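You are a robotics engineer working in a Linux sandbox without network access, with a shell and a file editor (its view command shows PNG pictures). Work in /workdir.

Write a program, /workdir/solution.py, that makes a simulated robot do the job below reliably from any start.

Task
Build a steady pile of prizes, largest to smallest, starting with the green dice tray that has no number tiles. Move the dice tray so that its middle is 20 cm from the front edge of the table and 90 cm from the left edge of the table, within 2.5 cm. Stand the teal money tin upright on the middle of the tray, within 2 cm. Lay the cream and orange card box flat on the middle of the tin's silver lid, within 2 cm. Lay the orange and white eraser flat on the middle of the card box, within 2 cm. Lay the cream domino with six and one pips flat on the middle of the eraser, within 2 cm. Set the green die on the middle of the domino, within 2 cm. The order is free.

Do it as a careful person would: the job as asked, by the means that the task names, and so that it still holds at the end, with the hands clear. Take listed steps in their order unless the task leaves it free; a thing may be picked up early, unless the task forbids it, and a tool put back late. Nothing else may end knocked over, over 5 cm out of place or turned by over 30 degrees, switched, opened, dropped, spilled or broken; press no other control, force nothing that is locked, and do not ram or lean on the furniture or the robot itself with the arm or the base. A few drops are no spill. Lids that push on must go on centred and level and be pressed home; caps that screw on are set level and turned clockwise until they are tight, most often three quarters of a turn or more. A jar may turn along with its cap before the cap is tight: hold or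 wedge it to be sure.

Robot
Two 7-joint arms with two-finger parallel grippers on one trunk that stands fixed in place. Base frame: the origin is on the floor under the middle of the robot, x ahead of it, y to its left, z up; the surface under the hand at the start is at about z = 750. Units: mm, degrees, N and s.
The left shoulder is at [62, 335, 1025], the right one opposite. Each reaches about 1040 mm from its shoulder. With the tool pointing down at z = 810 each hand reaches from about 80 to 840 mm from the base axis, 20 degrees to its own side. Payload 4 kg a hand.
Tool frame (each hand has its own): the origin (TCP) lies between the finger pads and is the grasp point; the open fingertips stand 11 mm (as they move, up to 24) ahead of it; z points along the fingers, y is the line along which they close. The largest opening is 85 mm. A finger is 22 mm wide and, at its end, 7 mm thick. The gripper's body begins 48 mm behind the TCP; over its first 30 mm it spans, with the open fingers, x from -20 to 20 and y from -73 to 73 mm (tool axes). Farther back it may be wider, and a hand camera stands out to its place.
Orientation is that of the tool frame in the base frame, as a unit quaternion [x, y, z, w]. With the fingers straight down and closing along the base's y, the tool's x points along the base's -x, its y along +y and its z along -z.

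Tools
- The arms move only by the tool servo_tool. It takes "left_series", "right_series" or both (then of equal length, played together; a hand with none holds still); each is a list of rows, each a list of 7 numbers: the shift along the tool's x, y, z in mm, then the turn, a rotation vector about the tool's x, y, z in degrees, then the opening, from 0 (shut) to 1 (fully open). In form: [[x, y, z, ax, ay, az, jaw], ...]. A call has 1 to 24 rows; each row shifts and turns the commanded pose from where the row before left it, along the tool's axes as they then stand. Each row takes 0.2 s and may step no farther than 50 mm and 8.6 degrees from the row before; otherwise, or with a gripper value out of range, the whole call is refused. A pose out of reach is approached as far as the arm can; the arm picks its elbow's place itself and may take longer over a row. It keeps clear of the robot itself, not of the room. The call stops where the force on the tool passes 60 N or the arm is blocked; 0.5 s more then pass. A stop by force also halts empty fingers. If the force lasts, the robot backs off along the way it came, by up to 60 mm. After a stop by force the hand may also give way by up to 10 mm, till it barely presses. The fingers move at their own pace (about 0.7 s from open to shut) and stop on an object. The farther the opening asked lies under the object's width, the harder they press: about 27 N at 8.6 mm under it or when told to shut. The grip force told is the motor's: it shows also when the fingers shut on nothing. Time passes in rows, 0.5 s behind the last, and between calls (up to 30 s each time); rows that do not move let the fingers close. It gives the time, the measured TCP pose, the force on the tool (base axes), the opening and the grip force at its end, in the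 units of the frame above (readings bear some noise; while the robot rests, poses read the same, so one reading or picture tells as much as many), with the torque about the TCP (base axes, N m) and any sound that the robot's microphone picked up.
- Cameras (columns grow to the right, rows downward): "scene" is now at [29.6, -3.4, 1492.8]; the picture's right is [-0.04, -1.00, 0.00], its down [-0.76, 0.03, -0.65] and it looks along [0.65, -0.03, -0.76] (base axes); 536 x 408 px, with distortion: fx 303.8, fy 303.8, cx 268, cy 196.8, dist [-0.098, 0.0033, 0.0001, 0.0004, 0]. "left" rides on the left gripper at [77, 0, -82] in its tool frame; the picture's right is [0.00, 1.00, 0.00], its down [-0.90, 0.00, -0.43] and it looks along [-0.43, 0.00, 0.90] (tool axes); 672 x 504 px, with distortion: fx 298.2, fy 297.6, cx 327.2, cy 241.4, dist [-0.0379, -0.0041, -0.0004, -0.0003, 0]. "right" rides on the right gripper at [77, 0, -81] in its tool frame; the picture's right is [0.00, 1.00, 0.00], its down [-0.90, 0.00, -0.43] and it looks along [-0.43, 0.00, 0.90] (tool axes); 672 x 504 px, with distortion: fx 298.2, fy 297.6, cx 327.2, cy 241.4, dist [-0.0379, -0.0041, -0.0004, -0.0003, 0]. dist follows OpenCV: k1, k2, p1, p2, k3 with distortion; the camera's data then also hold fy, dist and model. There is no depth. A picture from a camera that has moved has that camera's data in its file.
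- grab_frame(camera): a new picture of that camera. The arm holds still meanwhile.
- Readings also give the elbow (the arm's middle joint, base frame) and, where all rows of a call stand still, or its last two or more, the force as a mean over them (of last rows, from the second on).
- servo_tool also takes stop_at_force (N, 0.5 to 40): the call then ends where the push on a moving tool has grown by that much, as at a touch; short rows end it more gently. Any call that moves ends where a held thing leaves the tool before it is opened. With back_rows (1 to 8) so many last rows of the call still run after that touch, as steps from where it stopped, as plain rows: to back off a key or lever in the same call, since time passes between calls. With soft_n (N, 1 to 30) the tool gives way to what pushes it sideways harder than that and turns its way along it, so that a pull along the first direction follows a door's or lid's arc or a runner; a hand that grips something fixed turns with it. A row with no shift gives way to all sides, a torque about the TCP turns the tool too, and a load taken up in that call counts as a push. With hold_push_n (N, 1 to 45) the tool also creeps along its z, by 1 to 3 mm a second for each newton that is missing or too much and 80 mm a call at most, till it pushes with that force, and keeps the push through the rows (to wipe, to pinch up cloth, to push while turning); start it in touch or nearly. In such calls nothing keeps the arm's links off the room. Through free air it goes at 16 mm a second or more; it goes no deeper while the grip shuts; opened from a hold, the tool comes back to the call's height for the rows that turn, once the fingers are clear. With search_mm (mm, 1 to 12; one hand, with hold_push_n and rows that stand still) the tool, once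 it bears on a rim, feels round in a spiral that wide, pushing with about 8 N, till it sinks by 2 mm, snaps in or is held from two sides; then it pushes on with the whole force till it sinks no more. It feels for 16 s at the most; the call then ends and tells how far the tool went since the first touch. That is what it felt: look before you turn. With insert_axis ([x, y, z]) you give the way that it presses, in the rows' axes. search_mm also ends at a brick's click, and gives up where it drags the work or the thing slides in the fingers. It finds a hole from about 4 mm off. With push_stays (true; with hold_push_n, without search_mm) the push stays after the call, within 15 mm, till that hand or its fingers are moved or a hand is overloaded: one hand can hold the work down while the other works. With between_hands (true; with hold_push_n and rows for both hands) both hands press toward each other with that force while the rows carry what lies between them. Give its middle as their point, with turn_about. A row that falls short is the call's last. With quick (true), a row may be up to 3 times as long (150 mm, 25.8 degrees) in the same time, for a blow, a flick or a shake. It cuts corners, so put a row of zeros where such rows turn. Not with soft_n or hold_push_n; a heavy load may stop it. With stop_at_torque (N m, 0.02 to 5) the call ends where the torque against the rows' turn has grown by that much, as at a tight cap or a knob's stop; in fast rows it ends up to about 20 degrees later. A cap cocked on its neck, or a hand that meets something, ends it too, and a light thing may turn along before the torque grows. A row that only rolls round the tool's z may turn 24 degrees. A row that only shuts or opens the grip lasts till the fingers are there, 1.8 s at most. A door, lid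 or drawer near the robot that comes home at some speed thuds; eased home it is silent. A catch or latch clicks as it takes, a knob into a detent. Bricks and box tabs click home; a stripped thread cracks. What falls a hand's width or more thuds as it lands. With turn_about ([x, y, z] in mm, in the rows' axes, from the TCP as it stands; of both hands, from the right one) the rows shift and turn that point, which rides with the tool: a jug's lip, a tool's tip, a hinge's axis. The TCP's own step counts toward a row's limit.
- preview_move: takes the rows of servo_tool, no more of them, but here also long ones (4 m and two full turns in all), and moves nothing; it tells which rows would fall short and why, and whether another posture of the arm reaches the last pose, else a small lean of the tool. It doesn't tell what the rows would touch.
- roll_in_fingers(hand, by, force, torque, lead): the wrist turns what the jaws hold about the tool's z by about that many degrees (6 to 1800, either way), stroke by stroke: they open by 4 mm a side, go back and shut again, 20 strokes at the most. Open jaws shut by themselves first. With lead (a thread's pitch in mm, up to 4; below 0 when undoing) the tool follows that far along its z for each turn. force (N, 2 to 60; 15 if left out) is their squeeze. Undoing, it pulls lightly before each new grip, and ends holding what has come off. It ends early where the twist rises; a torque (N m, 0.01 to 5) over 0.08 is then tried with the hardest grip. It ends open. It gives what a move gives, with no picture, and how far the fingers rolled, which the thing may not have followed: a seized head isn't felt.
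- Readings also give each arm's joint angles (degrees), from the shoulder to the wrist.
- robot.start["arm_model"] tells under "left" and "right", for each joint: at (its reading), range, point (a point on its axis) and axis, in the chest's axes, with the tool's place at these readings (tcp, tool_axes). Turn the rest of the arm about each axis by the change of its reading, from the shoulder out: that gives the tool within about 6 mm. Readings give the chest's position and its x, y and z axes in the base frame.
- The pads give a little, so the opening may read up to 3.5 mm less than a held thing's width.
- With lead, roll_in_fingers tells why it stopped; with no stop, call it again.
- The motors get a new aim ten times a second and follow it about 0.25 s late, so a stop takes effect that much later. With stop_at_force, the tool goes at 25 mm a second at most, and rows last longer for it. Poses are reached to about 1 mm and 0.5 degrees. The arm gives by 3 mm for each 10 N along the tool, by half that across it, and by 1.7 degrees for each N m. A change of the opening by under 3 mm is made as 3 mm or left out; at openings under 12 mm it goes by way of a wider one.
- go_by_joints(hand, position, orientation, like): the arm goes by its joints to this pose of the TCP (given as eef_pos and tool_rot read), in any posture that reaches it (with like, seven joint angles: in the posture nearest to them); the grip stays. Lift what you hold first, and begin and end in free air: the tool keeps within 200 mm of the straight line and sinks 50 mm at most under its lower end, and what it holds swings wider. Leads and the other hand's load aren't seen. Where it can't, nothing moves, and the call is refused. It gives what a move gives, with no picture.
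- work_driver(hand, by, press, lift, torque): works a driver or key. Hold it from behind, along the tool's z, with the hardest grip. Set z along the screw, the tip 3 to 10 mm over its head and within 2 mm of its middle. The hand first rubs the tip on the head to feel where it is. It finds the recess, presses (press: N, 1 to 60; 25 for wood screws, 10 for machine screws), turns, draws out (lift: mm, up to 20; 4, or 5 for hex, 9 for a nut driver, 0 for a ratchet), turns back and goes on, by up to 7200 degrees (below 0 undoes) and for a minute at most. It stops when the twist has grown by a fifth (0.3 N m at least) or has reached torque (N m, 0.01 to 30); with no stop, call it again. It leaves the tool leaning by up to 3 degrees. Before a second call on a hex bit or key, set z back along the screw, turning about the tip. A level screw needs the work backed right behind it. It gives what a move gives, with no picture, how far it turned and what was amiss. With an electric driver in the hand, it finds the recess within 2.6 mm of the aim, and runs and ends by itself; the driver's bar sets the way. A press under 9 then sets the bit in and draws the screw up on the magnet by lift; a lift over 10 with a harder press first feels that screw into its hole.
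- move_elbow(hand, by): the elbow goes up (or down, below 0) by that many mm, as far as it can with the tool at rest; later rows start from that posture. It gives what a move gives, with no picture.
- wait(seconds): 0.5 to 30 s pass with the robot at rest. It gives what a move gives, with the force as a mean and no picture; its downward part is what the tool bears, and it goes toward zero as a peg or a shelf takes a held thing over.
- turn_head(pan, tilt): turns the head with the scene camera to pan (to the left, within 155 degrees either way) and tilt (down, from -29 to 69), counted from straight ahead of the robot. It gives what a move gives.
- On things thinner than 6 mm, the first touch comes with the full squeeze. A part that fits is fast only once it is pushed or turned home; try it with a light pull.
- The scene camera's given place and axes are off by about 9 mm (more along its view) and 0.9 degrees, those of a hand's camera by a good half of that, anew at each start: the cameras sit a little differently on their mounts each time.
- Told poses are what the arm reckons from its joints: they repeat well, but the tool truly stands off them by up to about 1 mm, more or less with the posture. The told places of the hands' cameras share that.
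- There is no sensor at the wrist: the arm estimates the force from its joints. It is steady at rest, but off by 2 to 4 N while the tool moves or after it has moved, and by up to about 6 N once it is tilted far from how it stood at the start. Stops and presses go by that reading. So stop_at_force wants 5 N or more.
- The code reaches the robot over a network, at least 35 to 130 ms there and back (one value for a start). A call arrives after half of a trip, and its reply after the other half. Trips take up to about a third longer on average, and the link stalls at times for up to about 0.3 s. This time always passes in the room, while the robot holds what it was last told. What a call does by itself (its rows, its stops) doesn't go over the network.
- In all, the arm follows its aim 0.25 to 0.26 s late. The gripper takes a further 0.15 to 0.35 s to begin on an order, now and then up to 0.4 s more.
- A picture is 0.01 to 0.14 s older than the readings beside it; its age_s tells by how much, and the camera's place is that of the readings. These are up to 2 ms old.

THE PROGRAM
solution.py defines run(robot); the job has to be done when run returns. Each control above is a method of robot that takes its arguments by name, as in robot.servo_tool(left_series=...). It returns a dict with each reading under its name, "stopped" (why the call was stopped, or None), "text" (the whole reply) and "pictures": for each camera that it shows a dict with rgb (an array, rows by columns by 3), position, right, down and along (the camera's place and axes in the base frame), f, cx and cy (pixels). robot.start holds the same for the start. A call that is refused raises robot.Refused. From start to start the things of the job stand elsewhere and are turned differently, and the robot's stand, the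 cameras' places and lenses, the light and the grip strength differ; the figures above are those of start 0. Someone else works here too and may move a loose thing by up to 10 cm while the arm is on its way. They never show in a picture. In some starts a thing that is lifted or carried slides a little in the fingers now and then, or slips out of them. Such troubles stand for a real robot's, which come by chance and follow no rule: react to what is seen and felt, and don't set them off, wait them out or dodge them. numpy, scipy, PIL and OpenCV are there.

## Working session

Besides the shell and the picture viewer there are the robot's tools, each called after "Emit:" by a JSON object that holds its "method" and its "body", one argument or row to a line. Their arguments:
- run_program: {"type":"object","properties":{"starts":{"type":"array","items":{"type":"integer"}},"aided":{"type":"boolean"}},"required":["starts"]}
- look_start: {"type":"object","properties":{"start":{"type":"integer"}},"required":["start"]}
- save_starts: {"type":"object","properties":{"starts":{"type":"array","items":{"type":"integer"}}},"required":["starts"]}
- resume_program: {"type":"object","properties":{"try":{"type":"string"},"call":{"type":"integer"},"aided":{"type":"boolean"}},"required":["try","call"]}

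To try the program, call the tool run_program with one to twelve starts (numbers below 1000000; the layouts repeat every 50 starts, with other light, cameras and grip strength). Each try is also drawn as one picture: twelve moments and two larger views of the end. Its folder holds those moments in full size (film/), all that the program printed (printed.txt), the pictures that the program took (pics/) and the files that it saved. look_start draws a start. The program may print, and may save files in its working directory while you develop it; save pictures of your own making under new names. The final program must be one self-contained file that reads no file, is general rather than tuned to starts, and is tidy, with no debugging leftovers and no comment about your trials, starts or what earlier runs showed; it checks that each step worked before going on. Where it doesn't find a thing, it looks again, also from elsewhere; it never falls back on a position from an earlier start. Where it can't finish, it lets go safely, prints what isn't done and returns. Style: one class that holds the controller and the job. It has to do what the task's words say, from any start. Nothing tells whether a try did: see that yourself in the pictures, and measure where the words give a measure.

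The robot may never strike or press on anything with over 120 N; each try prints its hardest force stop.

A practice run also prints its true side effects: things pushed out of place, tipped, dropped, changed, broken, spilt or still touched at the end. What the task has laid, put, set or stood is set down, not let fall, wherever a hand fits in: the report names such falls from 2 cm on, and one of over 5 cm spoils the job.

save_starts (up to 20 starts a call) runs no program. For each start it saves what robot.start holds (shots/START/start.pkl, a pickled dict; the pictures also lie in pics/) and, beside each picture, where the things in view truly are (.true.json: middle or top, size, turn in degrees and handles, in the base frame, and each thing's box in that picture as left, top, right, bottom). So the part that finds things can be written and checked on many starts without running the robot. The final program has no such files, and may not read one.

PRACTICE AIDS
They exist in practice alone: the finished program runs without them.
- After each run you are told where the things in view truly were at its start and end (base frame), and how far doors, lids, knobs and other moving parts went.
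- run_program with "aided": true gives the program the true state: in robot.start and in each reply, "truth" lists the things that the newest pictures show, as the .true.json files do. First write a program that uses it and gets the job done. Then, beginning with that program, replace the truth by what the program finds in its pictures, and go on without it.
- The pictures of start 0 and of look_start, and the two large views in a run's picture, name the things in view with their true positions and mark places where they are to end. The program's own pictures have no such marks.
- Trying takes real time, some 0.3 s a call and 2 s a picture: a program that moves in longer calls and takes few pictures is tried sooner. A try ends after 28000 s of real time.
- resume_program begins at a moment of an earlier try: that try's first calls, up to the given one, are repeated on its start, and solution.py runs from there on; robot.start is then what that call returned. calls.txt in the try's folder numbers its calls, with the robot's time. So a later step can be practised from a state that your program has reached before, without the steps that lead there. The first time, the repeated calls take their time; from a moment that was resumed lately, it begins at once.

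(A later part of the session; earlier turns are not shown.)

```bash
cd /workdir; sed -n 800,1140p solution.py; ls runs/035_start35/pics | head -150 | tr '\n' ' '
```

```text
        contact = pad[pad[:, 2] + height < prize.size[2] + 0.1].mean(axis=0)
        return place[:3] + self.turn(place[3]) @ [x, y, 0] + [-contact[0], -contact[1], height], axes

    def plan_grasp(self, prize, places, grips, spares=(24, 14, 8)):
        """The grasp that best keeps clear of everything and within reach at all of the places."""
        heights = cv2.dilate(self.obstacles(prize), np.ones((3, 3), np.uint8), iterations=min(prize.bumps, 2))
        near = cv2.dilate(heights, np.ones((5, 5), np.uint8))
        tilts = sorted(range(-25, 66, 5), key=abs) if prize.size[2] < FLAT else (0, 10, 20)
        best = SimpleNamespace(cost=np.inf)
        for grip, spare in itertools.product(grips, spares):
            gap = min(FULL_GAP, grip[3] + spare)
            points = self.hand_points(gap)
            for hand, flip, tilt in itertools.product(SIDE, (0, 180), tilts):
                grasp = SimpleNamespace(hand=hand, grip=grip, yaw=grip[2] + flip, tilt=tilt, gap=gap, risk=0.0,
                                        source=places[0], target=places[-1])
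                grasp.cost = max(tilt, -1.5 * tilt) + spares[0] - spare + 0.5 * min(np.hypot(*grip[:2]), 20)
                grasp.cost += 5 * max(0, tilt - EASY_TILT) * (grasp.target[2] > TABLE_Z)
                grasp.cost += 100 * sum(self.alike(grasp, failed) for failed in prize.failed_grasps)
                for place in places:
                    if grasp.cost >= best.cost:
                        break
                    pose = self.grasp_pose(prize, place, grasp)
                    body = self.body_points(hand, pose, points)
                    reach = max(self.overreach(hand, pose), self.overreach(hand, self.raised(pose, HOVER)))
                    risk = self.clash(heights, body) + 0.2 * reach ** 2
                    grasp.risk += risk
                    grasp.cost += risk + 3 * reach + self.clash(near, body) / 4
                    grasp.cost += self.strain(hand, pose, grasp.source[3] + grasp.yaw, place[3] - grasp.source[3])
                best = min(best, grasp, key=lambda option: option.cost)
        return best

    def clash(self, heights, points):
        """A cost for how far the points cut into the height map."""
        return 4 * np.clip(self.sunk(heights, points), 0, 4).sum() ** 0.8

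    def strain(self, hand, pose, yaw, turned):
        """A cost for how far the arm must stretch and twist its wrist, once it has turned on from that yaw."""
        wrist = self.wrist_from_shoulder(hand, pose)
        twist = abs(self.wrap(yaw - np.degrees(np.arctan2(wrist[1], wrist[0]))) + turned)
        return 0.1 * twist + 3 * max(0, twist - 125) + 0.02 * np.linalg.norm(wrist)

    def alike(self, one, other):
        return (one.hand == other.hand and one.grip[3] == other.grip[3] and abs(one.tilt - other.tilt) < 10
                and abs(self.wrap(one.source[3] + one.yaw - other.source[3] - other.yaw)) < 20
                and np.linalg.norm(one.source[:3] - other.source[:3]) < 30)

    def on_table(self, points):
        return (points[..., :2] - self.goal[:2]) @ self.turn(self.goal[3])[:2, 0] > 30 - FROM_FRONT

    def waypoint(self, prize):
        """The roomiest spot on the table within easy reach, where the prize can be taken afresh."""
        points = self.map_points()
        bare = (self.obstacles(prize) <= TABLE_Z) & self.on_table(points)
        room = cv2.distanceTransform(bare.astype(np.uint8), cv2.DIST_L2, 3) * MAP_CELL
        room -= np.hypot(*prize.size[:2]) / 2
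        reach = np.hypot(points[..., 0] - SHOULDER[0], np.abs(points[..., 1]) - SHOULDER[1])
        merit = (np.minimum(room, 80) + 20 * np.minimum(room - 25, 0) - 0.5 * np.maximum(np.abs(reach - 635) - 55, 0)
                 - 0.1 * np.linalg.norm(points - prize.place[:2], axis=2))
        return np.array([*points[np.unravel_index(merit.argmax(), merit.shape)], TABLE_Z, self.goal[3]])

    def plan_transfer(self, prize, target):
        """The grasp for taking the prize to the target and squaring it with that."""
        askew = self.wrap(prize.place[3] - target[3], min(prize.symmetry, 180))
        return self.plan_grasp(prize, [prize.place, np.array([*target[:3], prize.place[3] - askew])], prize.grips)

    def plan_move(self, prize):
        """The grasp for going straight onto the pile or, where that is awkward, to a waypoint."""
        waypoint = self.waypoint(prize)
        detour = self.plan_transfer(prize, waypoint)
        if detour.risk > 0:
            turned = [self.plan_grasp(prize, [prize.place, detour.target + [0, 0, 0, turn]], prize.grips)
                      for turn in (-90, 90, 180)]
            detour = min(detour, *turned, key=lambda grasp: grasp.cost + 20 * (grasp is not detour))
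        if prize.place[2] > TABLE_Z:
            return detour
        direct = self.plan_transfer(prize, self.target())
        worth_it = detour.cost + 45 < direct.cost and np.linalg.norm(waypoint[:2] - prize.place[:2]) > 30
        return detour if worth_it else direct

    def plan_slide(self, prize, cost):
        """The press on the prize's top that draws it to where a grasp costs less than this, or None.

        An upset prize is drawn by its rear edge, crosswise and off what it leans on, so that it falls flat.
        """
        heights, patch, distances = self.obstacles(prize), np.zeros((1, 2)), (20, 35, 55)
        if prize.upset:
            heights, patch, distances = cv2.dilate(heights, np.ones((17, 17), np.uint8)), prize.upset.patch, (55,)
        options = []
        for heading, distance in itertools.product(range(0, 360, 30), distances):
            direction = self.turn(prize.place[3] + heading)[:, 0]
            end = prize.place + [*(distance * direction), 0]
            way = np.vstack([self.foot_points(prize, place) for place in np.linspace(prize.place, end, 4)[1:]])
            along = patch @ direction[:2]
            effort = 20 + distance / 2 + np.ptp(along) + self.clash(heights, way + [0, 0, 1]) / 2
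            if effort < cost and self.on_table(end) and self.level_under(end)[0] == prize.place[2]:
                point = min(0, along.min() + 9) * self.turn(heading)[:2, 0]
                options.append((effort + self.plan_grasp(prize, [end], prize.grips).cost, end, point))
        rise = [0, 0, 0.7 * (self.stature(prize) - prize.size[2]), 0]
        for effort, end, point in sorted(options, key=lambda option: option[0])[:4]:
            presses = [(*point, yaw, 0, prize.size[2]) for yaw in range(0, 180, 15)]
            press = self.plan_grasp(prize, [prize.place + rise, end + rise], presses, spares=(0,))
            if effort + press.risk < cost and press.risk < CRAMPED:
                return press
        return None

    def holding(self, prize, grasp):
        width = grasp.grip[3]
        return max(width - 5, width - prize.squeeze + 1.2) < self.state[f"{grasp.hand}_finger_gap"] < width + 6

    def release(self, grasp):
        """Opens the fingers just clear of the prize and draws them straight up."""
        self.set_gap(grasp.hand, grasp.gap)
        self.glide(grasp.hand, self.raised(self.pose(grasp.hand), HOVER), step=15)

    def pick(self, prize, grasp):
        """Brings the fingers round the prize, looking at it on the way, and closes them on it."""
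        hand = grasp.hand
        self.make_room_for(hand)
        pose, goal = (self.grasp_pose(prize, place, grasp) for place in (prize.place, grasp.target))
        above = prize.size[2] - grasp.grip[4] + 12
        if not (self.travel(hand, self.raised(pose, above + HOVER - 20))
                and self.can_follow(hand, [pose, self.raised(pose, HOVER), self.raised(goal, HOVER), goal])):
            return False
        if not self.still_there(prize, grasp, 15):
            return False
        self.set_gap(hand, grasp.gap)
        for height, step, leeway in ((above, 5.0, 12), (0.0, 2.5, 5)):
            pose = self.raised(self.grasp_pose(prize, prize.place, grasp), height)
            self.feel(hand, pose, step, force=8)
            if not self.still_there(prize, grasp, leeway):
                break
            if np.linalg.norm(self.pose(hand)[0] - pose[0]) > 3.5:
                prize.bumps += 1
                break
        else:
            self.set_gap(hand, grasp.grip[3] - prize.squeeze)
            if self.holding(prize, grasp):
                return True
        self.release(grasp)
        return False

    def slide(self, prize, press):
        """Presses the shut fingers on the prize's top and draws it along."""
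        hand = press.hand
        self.make_room_for(hand)
        rise = self.stature(prize) - prize.size[2]
        if not (self.travel(hand, self.raised(self.grasp_pose(prize, prize.place, press), rise + HOVER))
                and (prize.upset or self.still_there(prize, press, 10))):
            return
        self.set_gap(hand, 0)
        pose = self.grasp_pose(prize, prize.place, press)
        blocked = self.feel(hand, self.raised(pose, rise + 12), step=4, force=8)
        if not blocked and self.feel(hand, self.raised(pose, -12), step=1.2, force=5):
            start, axes = self.pose(hand)
            way = np.linspace(start, start + (press.target - press.source)[:3] * [1, 1, 0], 20)
            self.command(self.robot.servo_tool, **self.series(hand, [(position, axes) for position in way]),
                         hold_push_n=7, insert_axis=(-axes[2]).tolist())
        self.paint(self.heights, prize, prize.place, TABLE_Z, 5)
        self.release(press)

    def still_there(self, prize, grasp, leeway):
        """Checks in the grasping hand's picture that the prize lies as expected, and refines its place."""
        view = self.photo(grasp.hand)
        close = self.pose(grasp.hand)[0][2] < prize.place[2] + prize.size[2] + 20
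        level = min(self.levels(), key=lambda level: abs(level[0] - prize.place[2]))
        place = self.spot(prize, view, prize.place, 110, [level], HALF_HIDDEN)
        if place is None:
            return close or prize.place[2] > TABLE_Z    # the fingers or the tray's rim may hide it
        turned = self.wrap(place[3] - prize.place[3], min(prize.symmetry, 180))
        if np.linalg.norm(place[:2] - prize.place[:2]) > leeway + max(prize.size) / 40 or abs(turned) > 15:
            prize.place = place
            return False
        if not close:
            prize.place = np.array([*place[:3], prize.place[3] + turned])
        return True

    # ---------------------------------------------------------------- carrying and placing

    def carry(self, prize, grasp, start, end, heights):
        """Carries the held prize from one place to just over another, no higher than the way needs."""
        hand = grasp.hand
        heights = cv2.dilate(heights, np.ones((13, 13), np.uint8))
        if self.pile:
            over_tray = np.zeros_like(heights)
            self.paint(over_tray, self.pile[0], self.pile[0].place, self.target()[2], -10)
            heights = np.maximum(heights, over_tray)
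        if TABLE_Z < start[2] < self.target()[2]:   # from beside the tin it rises aslant, clear of the lid's lip
            outward = (start - self.goal) * [1, 1, 0, 0]
            start = start + 8 * outward / np.linalg.norm(outward)
        distance = np.linalg.norm(end[:2] - start[:2])
        places = np.linspace(start, end, int(distance / 10) + 2)
        places[:, 2] = 0
        points = self.hand_points(grasp.grip[3])
        poses = [self.grasp_pose(prize, place, grasp) for place in places]
        needed = np.array([max(self.sunk(heights, self.body_points(hand, pose, points)).max(),
                               self.sunk(heights, self.foot_points(prize, place)).max())
                           for place, pose in zip(places, poses)])
        floor = min(start[2], end[2])
        may_slide = np.clip(prize.size[2] - grasp.grip[4] - CARRY_CLEARANCE, 0, 10)
        needed = np.where(needed > floor + 10, needed + may_slide, np.maximum(needed, floor))
        needed[0] = max(needed[0], self.pose(hand)[0][2] - poses[0][0][2] - CARRY_CLEARANCE, start[2])
        needed[-1] = max(needed[-1], end[2])
        along = np.linspace(0, distance, len(places))
        ramped = (needed - 2 * np.abs(along[:, None] - along)).max(axis=1)
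        arch = np.minimum(np.maximum.accumulate(ramped), np.maximum.accumulate(ramped[::-1])[::-1])
        path = [self.raised(pose, z + CARRY_CLEARANCE) for pose, z in zip(poses, arch)]
        return (self.glide(hand, path[0], step=12) and self.holding(prize, grasp)
                and self.glide(hand, *path[1:], step=28) and self.holding(prize, grasp))

    def set_down(self, prize, grasp, place):
        """Lowers the held prize until it bears on what is under it. Tells whether it does."""
        hand = grasp.hand
        pose = self.grasp_pose(prize, place, grasp)
        if self.pose(hand)[0][2] > pose[0][2] + 24:
            self.feel(hand, self.raised(pose, 18), step=5, force=8)
        early = None
        for _ in range(3):
            if not self.feel(hand, self.raised(pose, -10), step=1.2, force=5) or not self.holding(prize, grasp):
                return False
            height = self.pose(hand)[0][2] - pose[0][2]
            if height < 3.5 or (early is not None and abs(height - early) < 2):
                return height < max(20, prize.size[2] - grasp.grip[4])    # it may have slid in the fingers
            early = height
            self.glide(hand, self.raised(self.pose(hand), 3), step=2)
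        return False

    def transfer(self, prize, grasp):
        """Takes the held prize to its target, or back if that fails. Tells whether it was set down there."""
        home, heights = prize.place, self.obstacles(prize)
        done = self.carry(prize, grasp, home, grasp.target, heights) and self.set_down(prize, grasp, grasp.target)
        if not done and self.holding(prize, grasp):
            prize.failed_grasps.append(grasp)
            if self.carry(prize, grasp, self.under_hand(prize, grasp), home, heights):
                self.set_down(prize, grasp, home)
        if self.holding(prize, grasp) and not done:
            self.feel(grasp.hand, self.grasp_pose(prize, self.under_hand(prize, grasp), grasp), step=4, force=5)
        self.paint(self.heights, prize, home, TABLE_Z, 5)
        prize.place = grasp.target if done else self.under_hand(prize, grasp)
        prize.laid, prize.fallen = done, not done and prize.size[2] < FLAT
        self.release(grasp)
        return done

    def under_hand(self, prize, grasp):
        """The place that the prize would have if it came straight down from the hand."""
        position, axes = self.pose(grasp.hand)
        yaw = np.degrees(np.arctan2(axes[0, 1], -axes[1, 1])) - grasp.yaw
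        place = np.array([0, 0, 0, prize.place[3] + self.wrap(yaw - prize.place[3])])
        place[:2] = (position - self.grasp_pose(prize, place, grasp)[0])[:2]
        place[2] = self.level_under(place)[0]
        return place

    # ---------------------------------------------------------------- the job

    def target(self):
        """The place for the next prize: the goal, or the middle of the pile's top."""
        if not self.pile:
            return self.goal
        return self.pile[-1].place + [0, 0, self.pile[-1].deck[0], 0]

    def lies_right(self, prize):
        """Whether the prize, as last seen, rests on the middle of its target, and the tray is at the goal."""
        if any(np.linalg.norm(tray.place[:2] - self.goal[:2]) > LENIENT * tray.within for tray in self.pile[:1]):
            return False
        off = prize.place[:3] - self.target()[:3]
        return abs(off[2]) < 1 and np.linalg.norm(off[:2]) < prize.within * (1 if prize.attempts < 5 else LENIENT)

    def top_has_moved(self):
        """Looks at the top of the pile again; if that is out of place, it no longer counts as piled."""
        top = self.pile.pop()
        if self.locate(top) and self.lies_right(top):
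            self.pile.append(top)
            return False
        return True

    def handle(self, prize):
        """One go at moving the prize. If it is boxed in or upset, it is slid or the pile is taken down first."""
        prize.attempts += 1
        here = self.plan_grasp(prize, [prize.place], prize.grips)
        if prize.upset or (here.risk > CRAMPED and prize.size[2] < FLAT):
            beside_pile = len(self.pile) > 1 and TABLE_Z < prize.place[2] < self.target()[2]
            press = not (prize.upset and beside_pile) and self.plan_slide(prize, np.inf if prize.upset else here.cost)
            if press:
                self.slide(prize, press)
                prize.failed_grasps.append(press)
                return
            if beside_pile:
                if self.set_aside(self.pile.pop()):
                    self.set_aside(prize)
                return
        grasp = self.plan_move(prize)
        if self.pick(prize, grasp):
            self.transfer(prize, grasp)
        else:
            prize.failed_grasps.append(grasp)

    def set_aside(self, prize):
        """Takes the prize off the pile or out of the tray. Tells whether it then lies on the table."""
        while self.locate(prize):
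            if prize.place[2] == TABLE_Z or prize.attempts >= ATTEMPTS:
                return prize.place[2] == TABLE_Z
            self.handle(prize)
        return False

    def build(self):
        """Piles up the prizes. Returns what kept it from finishing, or None."""
        for shift in SURVEY_SHIFTS:
            self.survey(shift)
            if len(self.mounts) == len(SIDE):
                self.goal = self.find_goal()
            if self.goal is not None:
                break
        else:
            return "the table's edges could not be measured"
        while len(self.pile) < len(self.prizes):
            prize = self.prizes[len(self.pile)]
            if not self.locate(prize):
                return f"the {prize.name} was not found"
            if prize.laid and self.lies_right(prize):
                self.pile.append(prize)
            elif prize.attempts >= ATTEMPTS:
                return f"the {prize.name} could not be set in its place"
            elif not (prize.attempts and self.pile and prize.place[2] == TABLE_Z and self.top_has_moved()):
                self.handle(prize)
        return None

    def run(self):
        trouble = self.build()
        for hand in SIDE:
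            self.park(hand)
        if trouble:
            missing = ", ".join(prize.name for prize in self.prizes[len(self.pile):])
            print(f"Stopped: {trouble}. Not piled up: {missing}.")
        else:
            print("The pile is built.")


def run(robot):
    PileBuilder(robot).run()
000_left.json 000_left.png 000_right.json 000_right.png 000_scene.json 000_scene.png 008_right.json 008_right.png 011_right.json 011_right.png 015_right.json 015_right.png 018_right.json 018_right.png 022_right.json 022_right.png 025_right.json 025_right.png 030_left.json 030_left.png 034_left.json 034_left.png 038_left.json 038_left.png 041_left.json 041_left.png 045_left.json 045_left.png 048_left.json 048_left.png 053_left.json 053_left.png 059_left.json 059_left.png 064_left.json 064_left.png 075_left.json 075_left.png 084_right.json 084_right.png 089_right.json 089_right.png 093_right.json 093_right.png 106_right.json 106_right.png 114_left.json 114_left.png 119_left.json 119_left.png 123_left.json 123_left.png 140_left.json 140_left.png 147_right.json 147_right.png 153_right.json 153_right.png 157_right.json 157_right.png 161_right.json 161_right.png 172_right.json 172_right.png 177_right.json 177_right.png 183_right.json 183_right.png 188_right.json 188_right.png 191_right.json 191_right.png 202_right.json 202_right.png 207_right.json 207_right.png 213_right.json 213_right.png 217_right.json 217_right.png 221_right.json 221_right.png 231_right.json 231_right.png 236_right.json 236_right.png 241_right.json 241_right.png 245_right.json 245_right.png 249_right.json 249_right.png 260_right.json 260_right.png 266_left.json 266_left.png 272_left.json 272_left.png 276_left.json 276_left.png 279_left.json 279_left.png 292_left.json 292_left.png 298_right.json 298_right.png 304_right.json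 304_right.png 308_right.json 308_right.png 312_right.json 312_right.png 324_right.json 324_right.png 329_right.json 329_right.png 334_right.json 334_right.png 338_right.json 338_right.png 341_right.json 341_right.png 353_right.json 353_right.png 
```

Emit:
{"method": "run_program", "body": {
  "starts": [42,43,44,45,46,47,48,49]
}}

```text
start 42: the program ran to its end; ended at 431 s after 236 calls; force stops 0; side effects: none; picture: runs/036_start42/film.png
truly, at the start (base frame, mm): dice tray middle [545.0, 211.0, 769.0], turned -90.0 degrees; table front top [515.0, 50.0, 750.0], turned -90.0 degrees; money tin middle [510.0, -263.0, 793.0], turned -90.0 degrees; dice tray top [545.0, 211.0, 756.0], turned -92.0 degrees; card box middle [754.0, -464.0, 760.0], turned -90.0 degrees; money tin lid middle [510.0, -263.0, 835.0], turned -90.0 degrees; eraser middle [798.0, -80.0, 756.0], turned -90.0 degrees; domino middle [786.0, 349.0, 754.0], turned -90.0 degrees; green die middle [707.0, -274.0, 758.0], turned 35.0 degrees; card box left tab middle [708.0, -436.0, 760.0], turned to 80.0 degrees (shut 90.0, open 95.0); card box tongue middle [703.0, -464.0, 769.0], turned to -7.1 degrees (shut 0.0, open 95.0); card box flap middle [702.0, -464.0, 758.0], turned to 38.8 degrees (shut 0.0, open 90.0); dice tower middle [580.0, -610.0, 865.0], turned -90.0 degrees; paper drawer middle [578.0, -500.0, 643.0], slid to 0.0 (shut 0.0, open 300.0); folded card leaf middle [851.0, 203.0, 764.0], turned to 0.6 degrees (shut -50.0, open 120.0); pen cap middle [850.0, 174.0, 756.0], turned 77.0 degrees
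truly, at the end (base frame, mm): dice tray middle [565.0, 52.0, 769.0], turned -90.0 degrees; table front top [515.0, 50.0, 750.0], turned -90.0 degrees; money tin middle [566.0, 53.0, 799.0], turned -90.0 degrees; dice tray top [565.0, 52.0, 756.0], turned -92.0 degrees; card box middle [565.0, 52.0, 857.0], turned -90.0 degrees; money tin lid middle [566.0, 53.0, 841.0], turned -90.0 degrees; eraser middle [566.0, 50.0, 872.0], turned -90.0 degrees; domino middle [566.0, 52.0, 882.0], turned -89.0 degrees; green die middle [566.0, 50.0, 894.0], turned 0.0 degrees; dice tower middle [580.0, -610.0, 865.0], turned -90.0 degrees
truly, parts that move: card box left tab turns from 90 (shut) to 95 (open) degrees: 80 at the start, 80 to 80 on the way, 80 at the end; card box tongue turns from 0 (shut) to 95 (open) degrees: -7.1 at the start, -7.2 to -6.5 on the way, -6.5 at the end; card box flap turns from 0 (shut) to 90 (open) degrees: 38.8 at the start, 38.8 to 42.4 on the way, 42.1 at the end; paper drawer slides from 0 (shut) to 300 (open) mm: 0 at the start, 0 to 0 on the way, 0 at the end; folded card leaf turns from -50 (shut) to 120 (open) degrees: 0.6 at the start, 0.6 to 0.6 on the way, 0.6 at the end; dice cage turns from 0 (shut) to 180 (open) degrees: 0 at the start, 0 to 0 on the way, 0 at the end; number nine tile turns from 0 (shut) to 118 (open) degrees: -0 at the start, -0 to -0 on the way, -0 at the end; dice drawer slides from 0 (shut) to 300 (open) mm: 0 at the start, 0 to 0 on the way, 0 at the end
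The pile is built.

start 43: the program ran to its end; ended at 422 s after 229 calls; force stops 0; side effects: none; picture: runs/036_start43/film.png
truly, at the start (base frame, mm): dice tray middle [591.0, 213.0, 769.0], turned -90.0 degrees; table front top [515.0, -50.0, 750.0], turned -90.0 degrees; money tin middle [396.0, -148.0, 793.0], turned -90.0 degrees; dice tray top [591.0, 213.0, 756.0], turned -92.0 degrees; card box middle [735.0, -323.0, 760.0], turned -90.0 degrees; money tin lid middle [396.0, -148.0, 835.0], turned -90.0 degrees; eraser middle [761.0, -18.0, 756.0], turned -90.0 degrees; domino middle [712.0, 188.0, 754.0], turned -90.0 degrees; green die middle [913.0, -164.0, 758.0], turned -175.0 degrees; card box tongue middle [684.0, -323.0, 769.0], turned to -7.1 degrees (shut 0.0, open 95.0); card box left tab middle [689.0, -295.0, 760.0], turned to 80.0 degrees (shut 90.0, open 95.0)
truly, at the end (base frame, mm): dice tray middle [567.0, -48.0, 769.0], turned -90.0 degrees; table front top [515.0, -50.0, 750.0], turned -90.0 degrees; money tin middle [567.0, -47.0, 799.0], turned -90.0 degrees; dice tray top [567.0, -48.0, 756.0], turned -92.0 degrees; card box middle [568.0, -45.0, 857.0], turned -90.0 degrees; money tin lid middle [567.0, -47.0, 841.0], turned -90.0 degrees; eraser middle [567.0, -44.0, 872.0], turned -90.0 degrees; domino middle [568.0, -43.0, 882.0], turned -90.0 degrees; green die middle [569.0, -42.0, 894.0], turned -180.0 degrees; dice tower middle [580.0, -710.0, 865.0], turned -90.0 degrees
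truly, parts that move: card box tongue turns from 0 (shut) to 95 (open) degrees: -7.1 at the start, -7.1 to -6.3 on the way, -6.3 at the end; card box left tab turns from 90 (shut) to 95 (open) degrees: 80 at the start, 80 to 80 on the way, 80 at the end; dice cage turns from 0 (shut) to 180 (open) degrees: 0 at the start, 0 to 0 on the way, 0 at the end; card box flap turns from 0 (shut) to 90 (open) degrees: 38.8 at the start, 38.8 to 39.2 on the way, 39.2 at the end; number nine tile turns from 0 (shut) to 118 (open) degrees: -0 at the start, -0 to -0 on the way, -0 at the end; number eight tile turns from 0 (shut) to 118 (open) degrees: -0 at the start, -0 to -0 on the way, -0 at the end; number seven tile turns from 0 (shut) to 118 (open) degrees: -0 at the start, -0 to -0 on the way, -0 at the end; dice drawer slides from 0 (shut) to 300 (open) mm: 0 at the start, 0 to 0 on the way, 0 at the end
The pile is built.

start 44: the program ran to its end; ended at 395 s after 210 calls; force stops 0; side effects: none; picture: runs/036_start44/film.png
truly, at the start (base frame, mm): dice tray middle [497.0, 210.0, 769.0], turned -90.0 degrees; table front top [465.0, 0.0, 750.0], turned -90.0 degrees; money tin middle [475.0, -438.0, 793.0], turned -90.0 degrees; dice tray top [497.0, 210.0, 756.0], turned -92.0 degrees; card box middle [804.0, -326.0, 760.0], turned -90.0 degrees; money tin lid middle [475.0, -438.0, 835.0], turned -90.0 degrees; eraser middle [802.0, -203.0, 756.0], turned -90.0 degrees; domino middle [894.0, 167.0, 754.0], turned -90.0 degrees; green die middle [758.0, -49.0, 758.0], turned -157.0 degrees; dice tower middle [530.0, -660.0, 865.0], turned -90.0 degrees; card box tongue middle [753.0, -326.0, 769.0], turned to -7.1 degrees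 (shut 0.0, open 95.0); card box flap middle [752.0, -326.0, 758.0], turned to 38.8 degrees (shut 0.0, open 90.0); card box left tab middle [758.0, -298.0, 760.0], turned to 80.0 degrees (shut 90.0, open 95.0); paper drawer middle [528.0, -550.0, 643.0], slid to 0.0 (shut 0.0, open 300.0)
truly, at the end (base frame, mm): dice tray middle [518.0, 0.0, 769.0], turned -90.0 degrees; table front top [465.0, 0.0, 750.0], turned -90.0 degrees; money tin middle [519.0, 1.0, 799.0], turned -90.0 degrees; dice tray top [518.0, 0.0, 756.0], turned -92.0 degrees; card box middle [521.0, 2.0, 857.0], turned -90.0 degrees; money tin lid middle [519.0, 1.0, 841.0], turned -90.0 degrees; eraser middle [521.0, 4.0, 872.0], turned -90.0 degrees; domino middle [521.0, 6.0, 882.0], turned -91.0 degrees; green die middle [522.0, 7.0, 894.0], turned 179.0 degrees; dice tower middle [530.0, -660.0, 865.0], turned -90.0 degrees; white die middle [635.0, 645.0, 758.0], turned -40.0 degrees
truly, parts that move: card box tongue turns from 0 (shut) to 95 (open) degrees: -7.1 at the start, -7.1 to -6.2 on the way, -6.2 at the end; card box flap turns from 0 (shut) to 90 (open) degrees: 38.8 at the start, 38.8 to 39.2 on the way, 39.2 at the end; card box left tab turns from 90 (shut) to 95 (open) degrees: 80 at the start, 80 to 80 on the way, 80 at the end; paper drawer slides from 0 (shut) to 300 (open) mm: 0 at the start, 0 to 0 on the way, 0 at the end; dice cage turns from 0 (shut) to 180 (open) degrees: 0 at the start, 0 to 0 on the way, 0 at the end; number nine tile turns from 0 (shut) to 118 (open) degrees: -0 at the start, -0 to -0 on the way, -0 at the end; number eight tile turns from 0 (shut) to 118 (open) degrees: -0 at the start, -0 to -0 on the way, -0 at the end; number seven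 tile turns from 0 (shut) to 118 (open) degrees: -0 at the start, -0 to -0 on the way, -0 at the end
The pile is built.

start 45: the program ran to its end; ended at 442 s after 238 calls; force stops 0; side effects: none; picture: runs/036_start45/film.png
truly, at the start (base frame, mm): dice tray middle [548.0, 235.0, 769.0], turned -90.0 degrees; table front top [565.0, 0.0, 750.0], turned -90.0 degrees; money tin middle [615.0, -312.0, 793.0], turned -90.0 degrees; dice tray top [548.0, 235.0, 756.0], turned -92.0 degrees; card box middle [901.0, -411.0, 760.0], turned -90.0 degrees; money tin lid middle [615.0, -312.0, 835.0], turned -90.0 degrees; eraser middle [885.0, -148.0, 756.0], turned -90.0 degrees; domino middle [763.0, 321.0, 754.0], turned -90.0 degrees; green die middle [991.0, -125.0, 758.0], turned 98.0 degrees; card box tongue middle [850.0, -411.0, 769.0], turned to -7.1 degrees (shut 0.0, open 95.0); card box left tab middle [855.0, -383.0, 760.0], turned to 80.0 degrees (shut 90.0, open 95.0); card box flap middle [849.0, -411.0, 758.0], turned to 38.8 degrees (shut 0.0, open 90.0); dice tower middle [630.0, -660.0, 865.0], turned -90.0 degrees; paper drawer middle [628.0, -550.0, 643.0], slid to 0.0 (shut 0.0, open 300.0); folded card leaf middle [901.0, 153.0, 764.0], turned to 0.6 degrees (shut -50.0, open 120.0)
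truly, at the end (base frame, mm): dice tray middle [614.0, -2.0, 769.0], turned -90.0 degrees; table front top [565.0, 0.0, 750.0], turned -90.0 degrees; money tin middle [614.0, 2.0, 799.0], turned -90.0 degrees; dice tray top [614.0, -2.0, 756.0], turned -92.0 degrees; card box middle [614.0, 1.0, 857.0], turned -90.0 degrees; money tin lid middle [614.0, 2.0, 841.0], turned -90.0 degrees; eraser middle [614.0, 1.0, 872.0], turned -90.0 degrees; domino middle [614.0, 2.0, 882.0], turned -91.0 degrees; green die middle [614.0, 1.0, 894.0], turned 89.0 degrees; dice tower middle [630.0, -660.0, 865.0], turned -90.0 degrees
truly, parts that move: card box tongue turns from 0 (shut) to 95 (open) degrees: -7.1 at the start, -7.1 to -6.1 on the way, -6.1 at the end; card box left tab turns from 90 (shut) to 95 (open) degrees: 80 at the start, 80 to 80 on the way, 80 at the end; card box flap turns from 0 (shut) to 90 (open) degrees: 38.8 at the start, 38.8 to 39.1 on the way, 39.1 at the end; paper drawer slides from 0 (shut) to 300 (open) mm: 0 at the start, 0 to 0 on the way, 0 at the end; folded card leaf turns from -50 (shut) to 120 (open) degrees: 0.6 at the start, 0.6 to 0.6 on the way, 0.6 at the end; dice cage turns from 0 (shut) to 180 (open) degrees: 0 at the start, 0 to 0 on the way, 0 at the end; dice drawer slides from 0 (shut) to 300 (open) mm: 0 at the start, 0 to 0 on the way, 0 at the end
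The pile is built.

start 46: the program ran to its end; ended at 397 s after 212 calls; force stops 0; side effects: none; picture: runs/036_start46/film.png
truly, at the start (base frame, mm): dice tray middle [563.0, 467.0, 769.0], turned -90.0 degrees; table front top [565.0, -50.0, 750.0], turned -90.0 degrees; money tin middle [630.0, -403.0, 793.0], turned -90.0 degrees; dice tray top [563.0, 467.0, 756.0], turned -92.0 degrees; card box middle [725.0, -336.0, 760.0], turned -90.0 degrees; money tin lid middle [630.0, -403.0, 835.0], turned -90.0 degrees; eraser middle [797.0, 47.0, 756.0], turned -90.0 degrees; domino middle [866.0, 244.0, 754.0], turned -90.0 degrees; card box tongue middle [674.0, -336.0, 769.0], turned to -7.1 degrees (shut 0.0, open 95.0); card box left tab middle [679.0, -308.0, 760.0], turned to 80.0 degrees (shut 90.0, open 95.0); card box flap middle [673.0, -336.0, 758.0], turned to 38.8 degrees (shut 0.0, open 90.0)
truly, at the end (base frame, mm): dice tray middle [619.0, -50.0, 769.0], turned -90.0 degrees; table front top [565.0, -50.0, 750.0], turned -90.0 degrees; money tin middle [615.0, -49.0, 799.0], turned -90.0 degrees; dice tray top [619.0, -50.0, 756.0], turned -92.0 degrees; card box middle [616.0, -51.0, 857.0], turned -90.0 degrees; money tin lid middle [615.0, -49.0, 841.0], turned -90.0 degrees; eraser middle [620.0, -53.0, 872.0], turned -90.0 degrees; domino middle [621.0, -53.0, 882.0], turned -88.0 degrees; green die middle [620.0, -53.0, 894.0], turned -178.0 degrees
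truly, parts that move: card box tongue turns from 0 (shut) to 95 (open) degrees: -7.1 at the start, -7.1 to -6.3 on the way, -6.3 at the end; card box left tab turns from 90 (shut) to 95 (open) degrees: 80 at the start, 80 to 80 on the way, 80 at the end; card box flap turns from 0 (shut) to 90 (open) degrees: 38.8 at the start, 38.3 to 38.8 on the way, 38.8 at the end; paper drawer slides from 0 (shut) to 300 (open) mm: 0 at the start, 0 to 0 on the way, 0 at the end; folded card leaf turns from -50 (shut) to 120 (open) degrees: 0.6 at the start, 0.6 to 0.6 on the way, 0.6 at the end; dice drawer slides from 0 (shut) to 300 (open) mm: 0 at the start, 0 to 0 on the way, 0 at the end
The pile is built.

start 47: the program ran to its end; ended at 390 s after 209 calls; force stops 0; side effects: none; picture: runs/036_start47/film.png
truly, at the start (base frame, mm): dice tray middle [578.0, 138.0, 769.0], turned -90.0 degrees; table front top [565.0, -50.0, 750.0], turned -90.0 degrees; money tin middle [451.0, -231.0, 793.0], turned -90.0 degrees; dice tray top [578.0, 138.0, 756.0], turned -92.0 degrees; card box middle [824.0, -308.0, 760.0], turned -90.0 degrees; money tin lid middle [451.0, -231.0, 835.0], turned -90.0 degrees; eraser middle [895.0, -215.0, 756.0], turned -90.0 degrees; domino middle [823.0, 242.0, 754.0], turned -90.0 degrees; green die middle [775.0, -386.0, 758.0], turned 70.0 degrees; card box tongue middle [774.0, -308.0, 769.0], turned to -7.1 degrees (shut 0.0, open 95.0); card box flap middle [772.0, -308.0, 758.0], turned to 38.8 degrees (shut 0.0, open 90.0); card box left tab middle [778.0, -280.0, 760.0], turned to 80.0 degrees (shut 90.0, open 95.0); dice tower middle [630.0, -710.0, 865.0], turned -90.0 degrees; paper drawer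 middle [629.0, -600.0, 643.0], slid to 0.0 (shut 0.0, open 300.0)
truly, at the end (base frame, mm): dice tray middle [616.0, -50.0, 769.0], turned -90.0 degrees; table front top [565.0, -50.0, 750.0], turned -90.0 degrees; money tin middle [617.0, -48.0, 799.0], turned -90.0 degrees; dice tray top [616.0, -50.0, 756.0], turned -92.0 degrees; card box middle [617.0, -50.0, 857.0], turned -90.0 degrees; money tin lid middle [617.0, -48.0, 841.0], turned -90.0 degrees; eraser middle [618.0, -51.0, 872.0], turned -90.0 degrees; domino middle [620.0, -51.0, 882.0], turned -91.0 degrees; green die middle [619.0, -52.0, 894.0], turned 89.0 degrees
truly, parts that move: card box tongue turns from 0 (shut) to 95 (open) degrees: -7.1 at the start, -7.1 to -6.2 on the way, -6.2 at the end; card box flap turns from 0 (shut) to 90 (open) degrees: 38.8 at the start, 38.8 to 39.2 on the way, 39.2 at the end; card box left tab turns from 90 (shut) to 95 (open) degrees: 80 at the start, 80 to 80 on the way, 80 at the end; paper drawer slides from 0 (shut) to 300 (open) mm: 0 at the start, 0 to 0 on the way, 0 at the end; folded card leaf turns from -50 (shut) to 120 (open) degrees: 0.6 at the start, 0.6 to 0.6 on the way, 0.6 at the end; dice drawer slides from 0 (shut) to 300 (open) mm: 0 at the start, 0 to 0 on the way, 0 at the end
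The pile is built.

start 48: the program ran to its end; ended at 411 s after 225 calls; force stops 0; side effects: none; picture: runs/036_start48/film.png
truly, at the start (base frame, mm): dice tray middle [563.0, 121.0, 769.0], turned -90.0 degrees; table front top [515.0, -50.0, 750.0], turned -90.0 degrees; money tin middle [572.0, -244.0, 793.0], turned -90.0 degrees; dice tray top [563.0, 121.0, 756.0], turned -92.0 degrees; card box middle [798.0, -424.0, 760.0], turned -90.0 degrees; money tin lid middle [572.0, -244.0, 835.0], turned -90.0 degrees; eraser middle [826.0, -155.0, 756.0], turned -90.0 degrees; domino middle [804.0, 272.0, 754.0], turned -90.0 degrees; green die middle [783.0, -376.0, 758.0], turned 49.0 degrees; card box tongue middle [747.0, -424.0, 769.0], turned to -7.1 degrees (shut 0.0, open 95.0); card box left tab middle [752.0, -396.0, 760.0], turned to 80.0 degrees (shut 90.0, open 95.0)
truly, at the end (base frame, mm): dice tray middle [568.0, -50.0, 769.0], turned -90.0 degrees; table front top [515.0, -50.0, 750.0], turned -90.0 degrees; money tin middle [567.0, -49.0, 799.0], turned -90.0 degrees; dice tray top [568.0, -50.0, 756.0], turned -92.0 degrees; card box middle [566.0, -51.0, 857.0], turned -90.0 degrees; money tin lid middle [567.0, -49.0, 841.0], turned -90.0 degrees; eraser middle [566.0, -51.0, 872.0], turned -90.0 degrees; domino middle [567.0, -50.0, 882.0], turned -89.0 degrees; green die middle [567.0, -50.0, 894.0], turned 91.0 degrees; dice tower middle [580.0, -710.0, 865.0], turned -90.0 degrees
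truly, parts that move: card box tongue turns from 0 (shut) to 95 (open) degrees: -7.1 at the start, -7.1 to -6.1 on the way, -6.1 at the end; card box left tab turns from 90 (shut) to 95 (open) degrees: 80 at the start, 80 to 80 on the way, 80 at the end; dice cage turns from 0 (shut) to 180 (open) degrees: 0 at the start, 0 to 0 on the way, 0 at the end; card box flap turns from 0 (shut) to 90 (open) degrees: 38.8 at the start, 38.8 to 39.2 on the way, 39.2 at the end; folded card leaf turns from -50 (shut) to 120 (open) degrees: 0.6 at the start, 0.6 to 0.6 on the way, 0.6 at the end; number nine tile turns from 0 (shut) to 118 (open) degrees: -0 at the start, -0 to -0 on the way, -0 at the end; number eight tile turns from 0 (shut) to 118 (open) degrees: -0 at the start, -0 to -0 on the way, -0 at the end; dice drawer slides from 0 (shut) to 300 (open) mm: 0 at the start, 0 to 0 on the way, 0 at the end
The pile is built.

start 49: the program ran to its end; ended at 445 s after 240 calls; force stops 0; side effects: none; picture: runs/036_start49/film.png
truly, at the start (base frame, mm): dice tray middle [429.0, 394.0, 769.0], turned -90.0 degrees; table front top [365.0, 50.0, 750.0], turned -90.0 degrees; money tin middle [445.0, -240.0, 793.0], turned -90.0 degrees; dice tray top [429.0, 394.0, 756.0], turned -92.0 degrees; card box middle [498.0, -350.0, 760.0], turned -90.0 degrees; money tin lid middle [445.0, -240.0, 835.0], turned -90.0 degrees; eraser middle [780.0, 150.0, 756.0], turned -90.0 degrees; domino middle [837.0, 236.0, 754.0], turned -90.0 degrees; green die middle [549.0, -244.0, 758.0], turned -142.0 degrees; card box tongue middle [447.0, -350.0, 769.0], turned to -7.1 degrees (shut 0.0, open 95.0); card box flap middle [446.0, -350.0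, 758.0], turned to 38.8 degrees (shut 0.0, open 90.0); folded card leaf middle [701.0, 203.0, 764.0], turned to 0.6 degrees (shut -50.0, open 120.0); pen cap middle [700.0, 174.0, 756.0], turned 77.0 degrees; black sketch pen middle [709.0, 231.0, 755.0], turned 77.0 degrees; folded card middle [708.0, 201.0, 750.0], turned -104.0 degrees; blue die middle [711.0, 77.0, 759.0], turned -83.0 degrees
truly, at the end (base frame, mm): dice tray middle [418.0, 50.0, 769.0], turned -90.0 degrees; table front top [365.0, 50.0, 750.0], turned -90.0 degrees; money tin middle [417.0, 49.0, 799.0], turned -90.0 degrees; dice tray top [418.0, 50.0, 756.0], turned -92.0 degrees; card box middle [417.0, 51.0, 857.0], turned -90.0 degrees; money tin lid middle [417.0, 49.0, 841.0], turned -90.0 degrees; eraser middle [418.0, 51.0, 872.0], turned -90.0 degrees; domino middle [419.0, 50.0, 882.0], turned -90.0 degrees; green die middle [417.0, 48.0, 894.0], turned 180.0 degrees; dice tower middle [430.0, -610.0, 865.0], turned -90.0 degrees; white die middle [535.0, 695.0, 758.0], turned -40.0 degrees; coin middle [485.0, -722.0, 751.0], turned -10.0 degrees; sand glass middle [550.0, -770.0, 812.0], turned -90.0 degrees; coin middle [460.0, -750.0, 751.0], turned -90.0 degrees; white die middle [500.0, 750.0, 758.0], turned -78.0 degrees; score pad middle [350.0, -762.0, 754.0], turned -93.0 degrees
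truly, parts that move: card box tongue turns from 0 (shut) to 95 (open) degrees: -7.1 at the start, -7.1 to -6.2 on the way, -6.2 at the end; card box flap turns from 0 (shut) to 90 (open) degrees: 38.8 at the start, 38.8 to 43 on the way, 42.6 at the end; folded card leaf turns from -50 (shut) to 120 (open) degrees: 0.6 at the start, 0.6 to 0.6 on the way, 0.6 at the end; dice cage turns from 0 (shut) to 180 (open) degrees: 0 at the start, 0 to 0 on the way, 0 at the end; number nine tile turns from 0 (shut) to 118 (open) degrees: -0 at the start, -0 to -0 on the way, -0 at the end; number eight tile turns from 0 (shut) to 118 (open) degrees: -0 at the start, -0 to -0 on the way, -0 at the end; number seven tile turns from 0 (shut) to 118 (open) degrees: -0 at the start, -0 to -0 on the way, -0 at the end; dice drawer slides from 0 (shut) to 300 (open) mm: 0 at the start, 0 to 0 on the way, 0 at the end
The pile is built.
```

```bash
cd /workdir; cat > dev/sheet2.py <<'EOF'
import sys, glob, os, cv2, numpy as np
d, out = sys.argv[1], sys.argv[2]
fs = sorted(glob.glob(d + '/pics/*.png'))[15:]
tiles = []
for f in fs:
    im = cv2.resize(cv2.imread(f), (224, 168), interpolation=cv2.INTER_AREA)
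    cv2.putText(im, os.path.basename(f)[:5], (2, 14), 0, 0.5, (0, 255, 255), 1)
    tiles.append(im)
while len(tiles) % 8: tiles.append(np.zeros_like(tiles[0]))
cv2.imwrite(out, np.vstack([np.hstack(tiles[i:i + 8]) for i in range(0, len(tiles), 8)]))
EOF
python3 dev/sheet2.py runs/035_start35 /tmp/s35.png; python3 dev/sheet2.py runs/035_start41 /tmp/s41.png
# pattern of calls after the survey: g=go_by_joints s=servo P=picture v=preview
for d in runs/035_start* runs/036_start*; do echo -n "$(basename $d) $(wc -l < $d/calls.txt) "; awk 'NR>40{c=$4; if(c=="go_by_joints")printf "g"; else if(c=="servo_tool")printf "s"; else if(c=="grab_frame")printf "P"; else if(c=="preview_move")printf " V";}' $d/calls.txt; echo; done
```

```text
035_start30 214 gsPggs VPssPsPssssssssgsPsgsPgs VPssPsPsssssssgPggsPsgs VPssPsPssssssssgPgsPsgs VPssPsPsssssssssgPgsPsggs VPssPsPssssssssgPggsPsgs VPssPsPsssssssssgPg
035_start31 218 gsPsgs VPssPsPsssssssssgsPsggsPsgs VPssPsPssssssssgPsgsPsgs VPssPsPssssssssgPgsPsgs VPssPsPsssssssgPgsPsggs VPssPsPssssssssgPggsPsgs VPssPsPsssssssssssgPg
035_start32 242 gsPgs VPssPsPssssssssssgsPsggsPsgs VPssPsPssssssssssgPgsPsgs VPssPsPsssssssgPgsPsgs VPssPsPssssssgsPsgPgs VPssPsPsssssssgPggsPsgs VPssPsPsssssssssgPggsPsgs VPssPsPssssssssgPg
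035_start33 212 sPgs VPssPsPssssssssgsPsggsPgs VPssPsPsssssssgPgsPsgs VPssPsPssssssssgPgsPsgs VPssPsPsssssssgPggsPsgs VPssPsPssssssssssgPggsPsgs VPssPsPsssssssssgPg
035_start34 236 sPgs VPssPsPssssssssgsPsggsPgs VPssPsPsssssssgPgsPsgs VPssPsPsssssssgPgsPsgs VPssPsPsssssssgPggsPsgs VPssPsPssssssssgPggsPsgs VPssPsPssssssssgsPsgPgs VPssPsPssssssssgPg
035_start35 311 gsPgs VPssPssssgsPsggs VPssPsPsssssssgsPsggs VPssPsPsssssssssssgsPsggsPgs VPssPsPsssssssgPgsPsgs VPssPsPsssssssgPgsPsgs VPssPsPssssssgsPsgPgs VPssPsPsssssssgPggsPsgs VPssPsPsssssssssgPggsPsgs VPssPsPssssssssgsPsgPgs VPssPsPssssssssgPg
035_start36 209 sPgs VPssPsPssssssssgsPsggsPgs VPssPsPsssssssgPgsPsgs VPssPsPsssssssgPgsPsgs VPssPsPsssssssgPggsPsgs VPssPsPssssssssgPggsPsgs VPssPsPsssssssssgPg
035_start37 213 sPsgs VPssPsPsssssssssgsPsgsPggs VPssPsPsssssssgPgsPsgs VPssPsPssssssssgPgsPsggs VPssPsPsssssssgPgsPsgs VPssPsPsssssssssgPggsPsgs VPssPsPsssssssssgPg
035_start38 232 gsPggs VPssPsPssssssssgsPsgsPgs VPssPsPsssssssgPgsPsgs VPssPsPssssssssgPgsPsgs VPssPsssgsPsgPggs VPssPsPssssssssgPgsPsgs VPssPsPssssssssgPgsPsggs VPssPsPsssssssssgPg
035_start39 211 sPgs VPssPsPsssssssssgsPsggsPgs VPssPsPsssssssgPgsPsgs VPssPsPssssssssgPggsPsgs VPssPsPsssssssgPgsPsgs VPssPsPsssssssssgPggsPsgs VPssPsPssssssssgPg
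035_start40 239 sPgs VPssPsPssssssssgsPsggsPgs VPssPsPsssssssgPsgsPsgs VPssPsPssssssssgPggsPsgs VPssPsPsssssssgPgsPsgs VPssPsPssssssssgsPsgPgs VPssPsPssssssssgPggsPsgs VPssPsPsssssssssgPg
035_start41 258 Pgs VPssPsPsssssssssgsPsggsPgs VPssPsPsssssssgPgsPsgs VPssPsPssssssssgPggsPsgsPssssssssgsPsgPgs VPssPsPsssssssgPgsPsgs VPssPsPsssssssssgPggsPsgs VPssPsPssssssssgsPsgPgs VPssPsPssssssssgPg
036_start42 236 gsPgs VPssPsPssssssssgsPsggsPgs VPssPsPsssssssgPsgsPsgs VPssPsPssssssgsPsgPgs VPssPsPsssssssgPgsPsgs VPssPsPsssssssgPggsPsgs VPssPsPssssssssgPggsPsgs VPssPsPssssssssgPg
036_start43 229 sPgs VPssPsPssssssssgsPsgsPggs VPssPsPsssssssgPgsPsgs VPssPsPsssssssgPgsPsgs VPssPsPsssssssgPggsPsgs VPssPssssgsPsgPgs VPssPsPssssssssgPggsPsgs VPssPsPssssssssgPg
036_start44 210 sPgs VPssPsPssssssssgsPsggPgs VPssPsPssssssssgPgsPsgs VPssPsPssssssssgPgsPsgs VPssPsPsssssssgPggsPsgs VPssPsPsssssssssgPgsPsggs VPssPsPssssssssgPg
036_start45 238 gsPgs VPssPsPssssssssgsPsggPgs VPssPsPsssssssgPsgsPsgs VPssPsPssssssssgPgsPsgs VPssPsPsssssssgPggsPsgs VPssPsPssssssssgPggsPsgs VPssPsPssssssssgsPsgPgs VPssPsPssssssssgPg
036_start46 212 sPsgs VPssPsPsssssssssgsPsggsPgs VPssPsPsssssssgPgsPsgs VPssPsPsssssssgPgsPsggs VPssPsPsssssssgPgsPsgs VPssPsPsssssssssgPggsPsgs VPssPsPsssssssssgPg
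036_start47 209 gsPgs VPssPsPssssssssgsPsgsPggs VPssPsPsssssssgPgsPsgs VPssPsPsssssssgPgsPsgs VPssPsPsssssssgPggsPsgs VPssPsPssssssssgPggsPsgs VPssPsPssssssssgPg
036_start48 225 Pgs VPssPsPssssssssgsPsggsPgs VPssPsPsssssssgPgsPsgs VPssPsPsssssssssgPgsPsgs VPssPsPsssssssgPggsPsgs VPsgsPsgPgs VPssPsPsssssssssgPggsPsgs VPssPsPsssssssssgPg
036_start49 240 gsPgs VPssPsPssssssssssgsPsgsPggs VPssPsPsssssssgPsgsPsgs VPssPsPssssssgsPsgPgs VPssPsPsssssssgPggsPsgs VPssPsPssssssssgPgsPsgs VPssPsPsssssssssgPgsPsggs VPssPsPssssssssgPg
```

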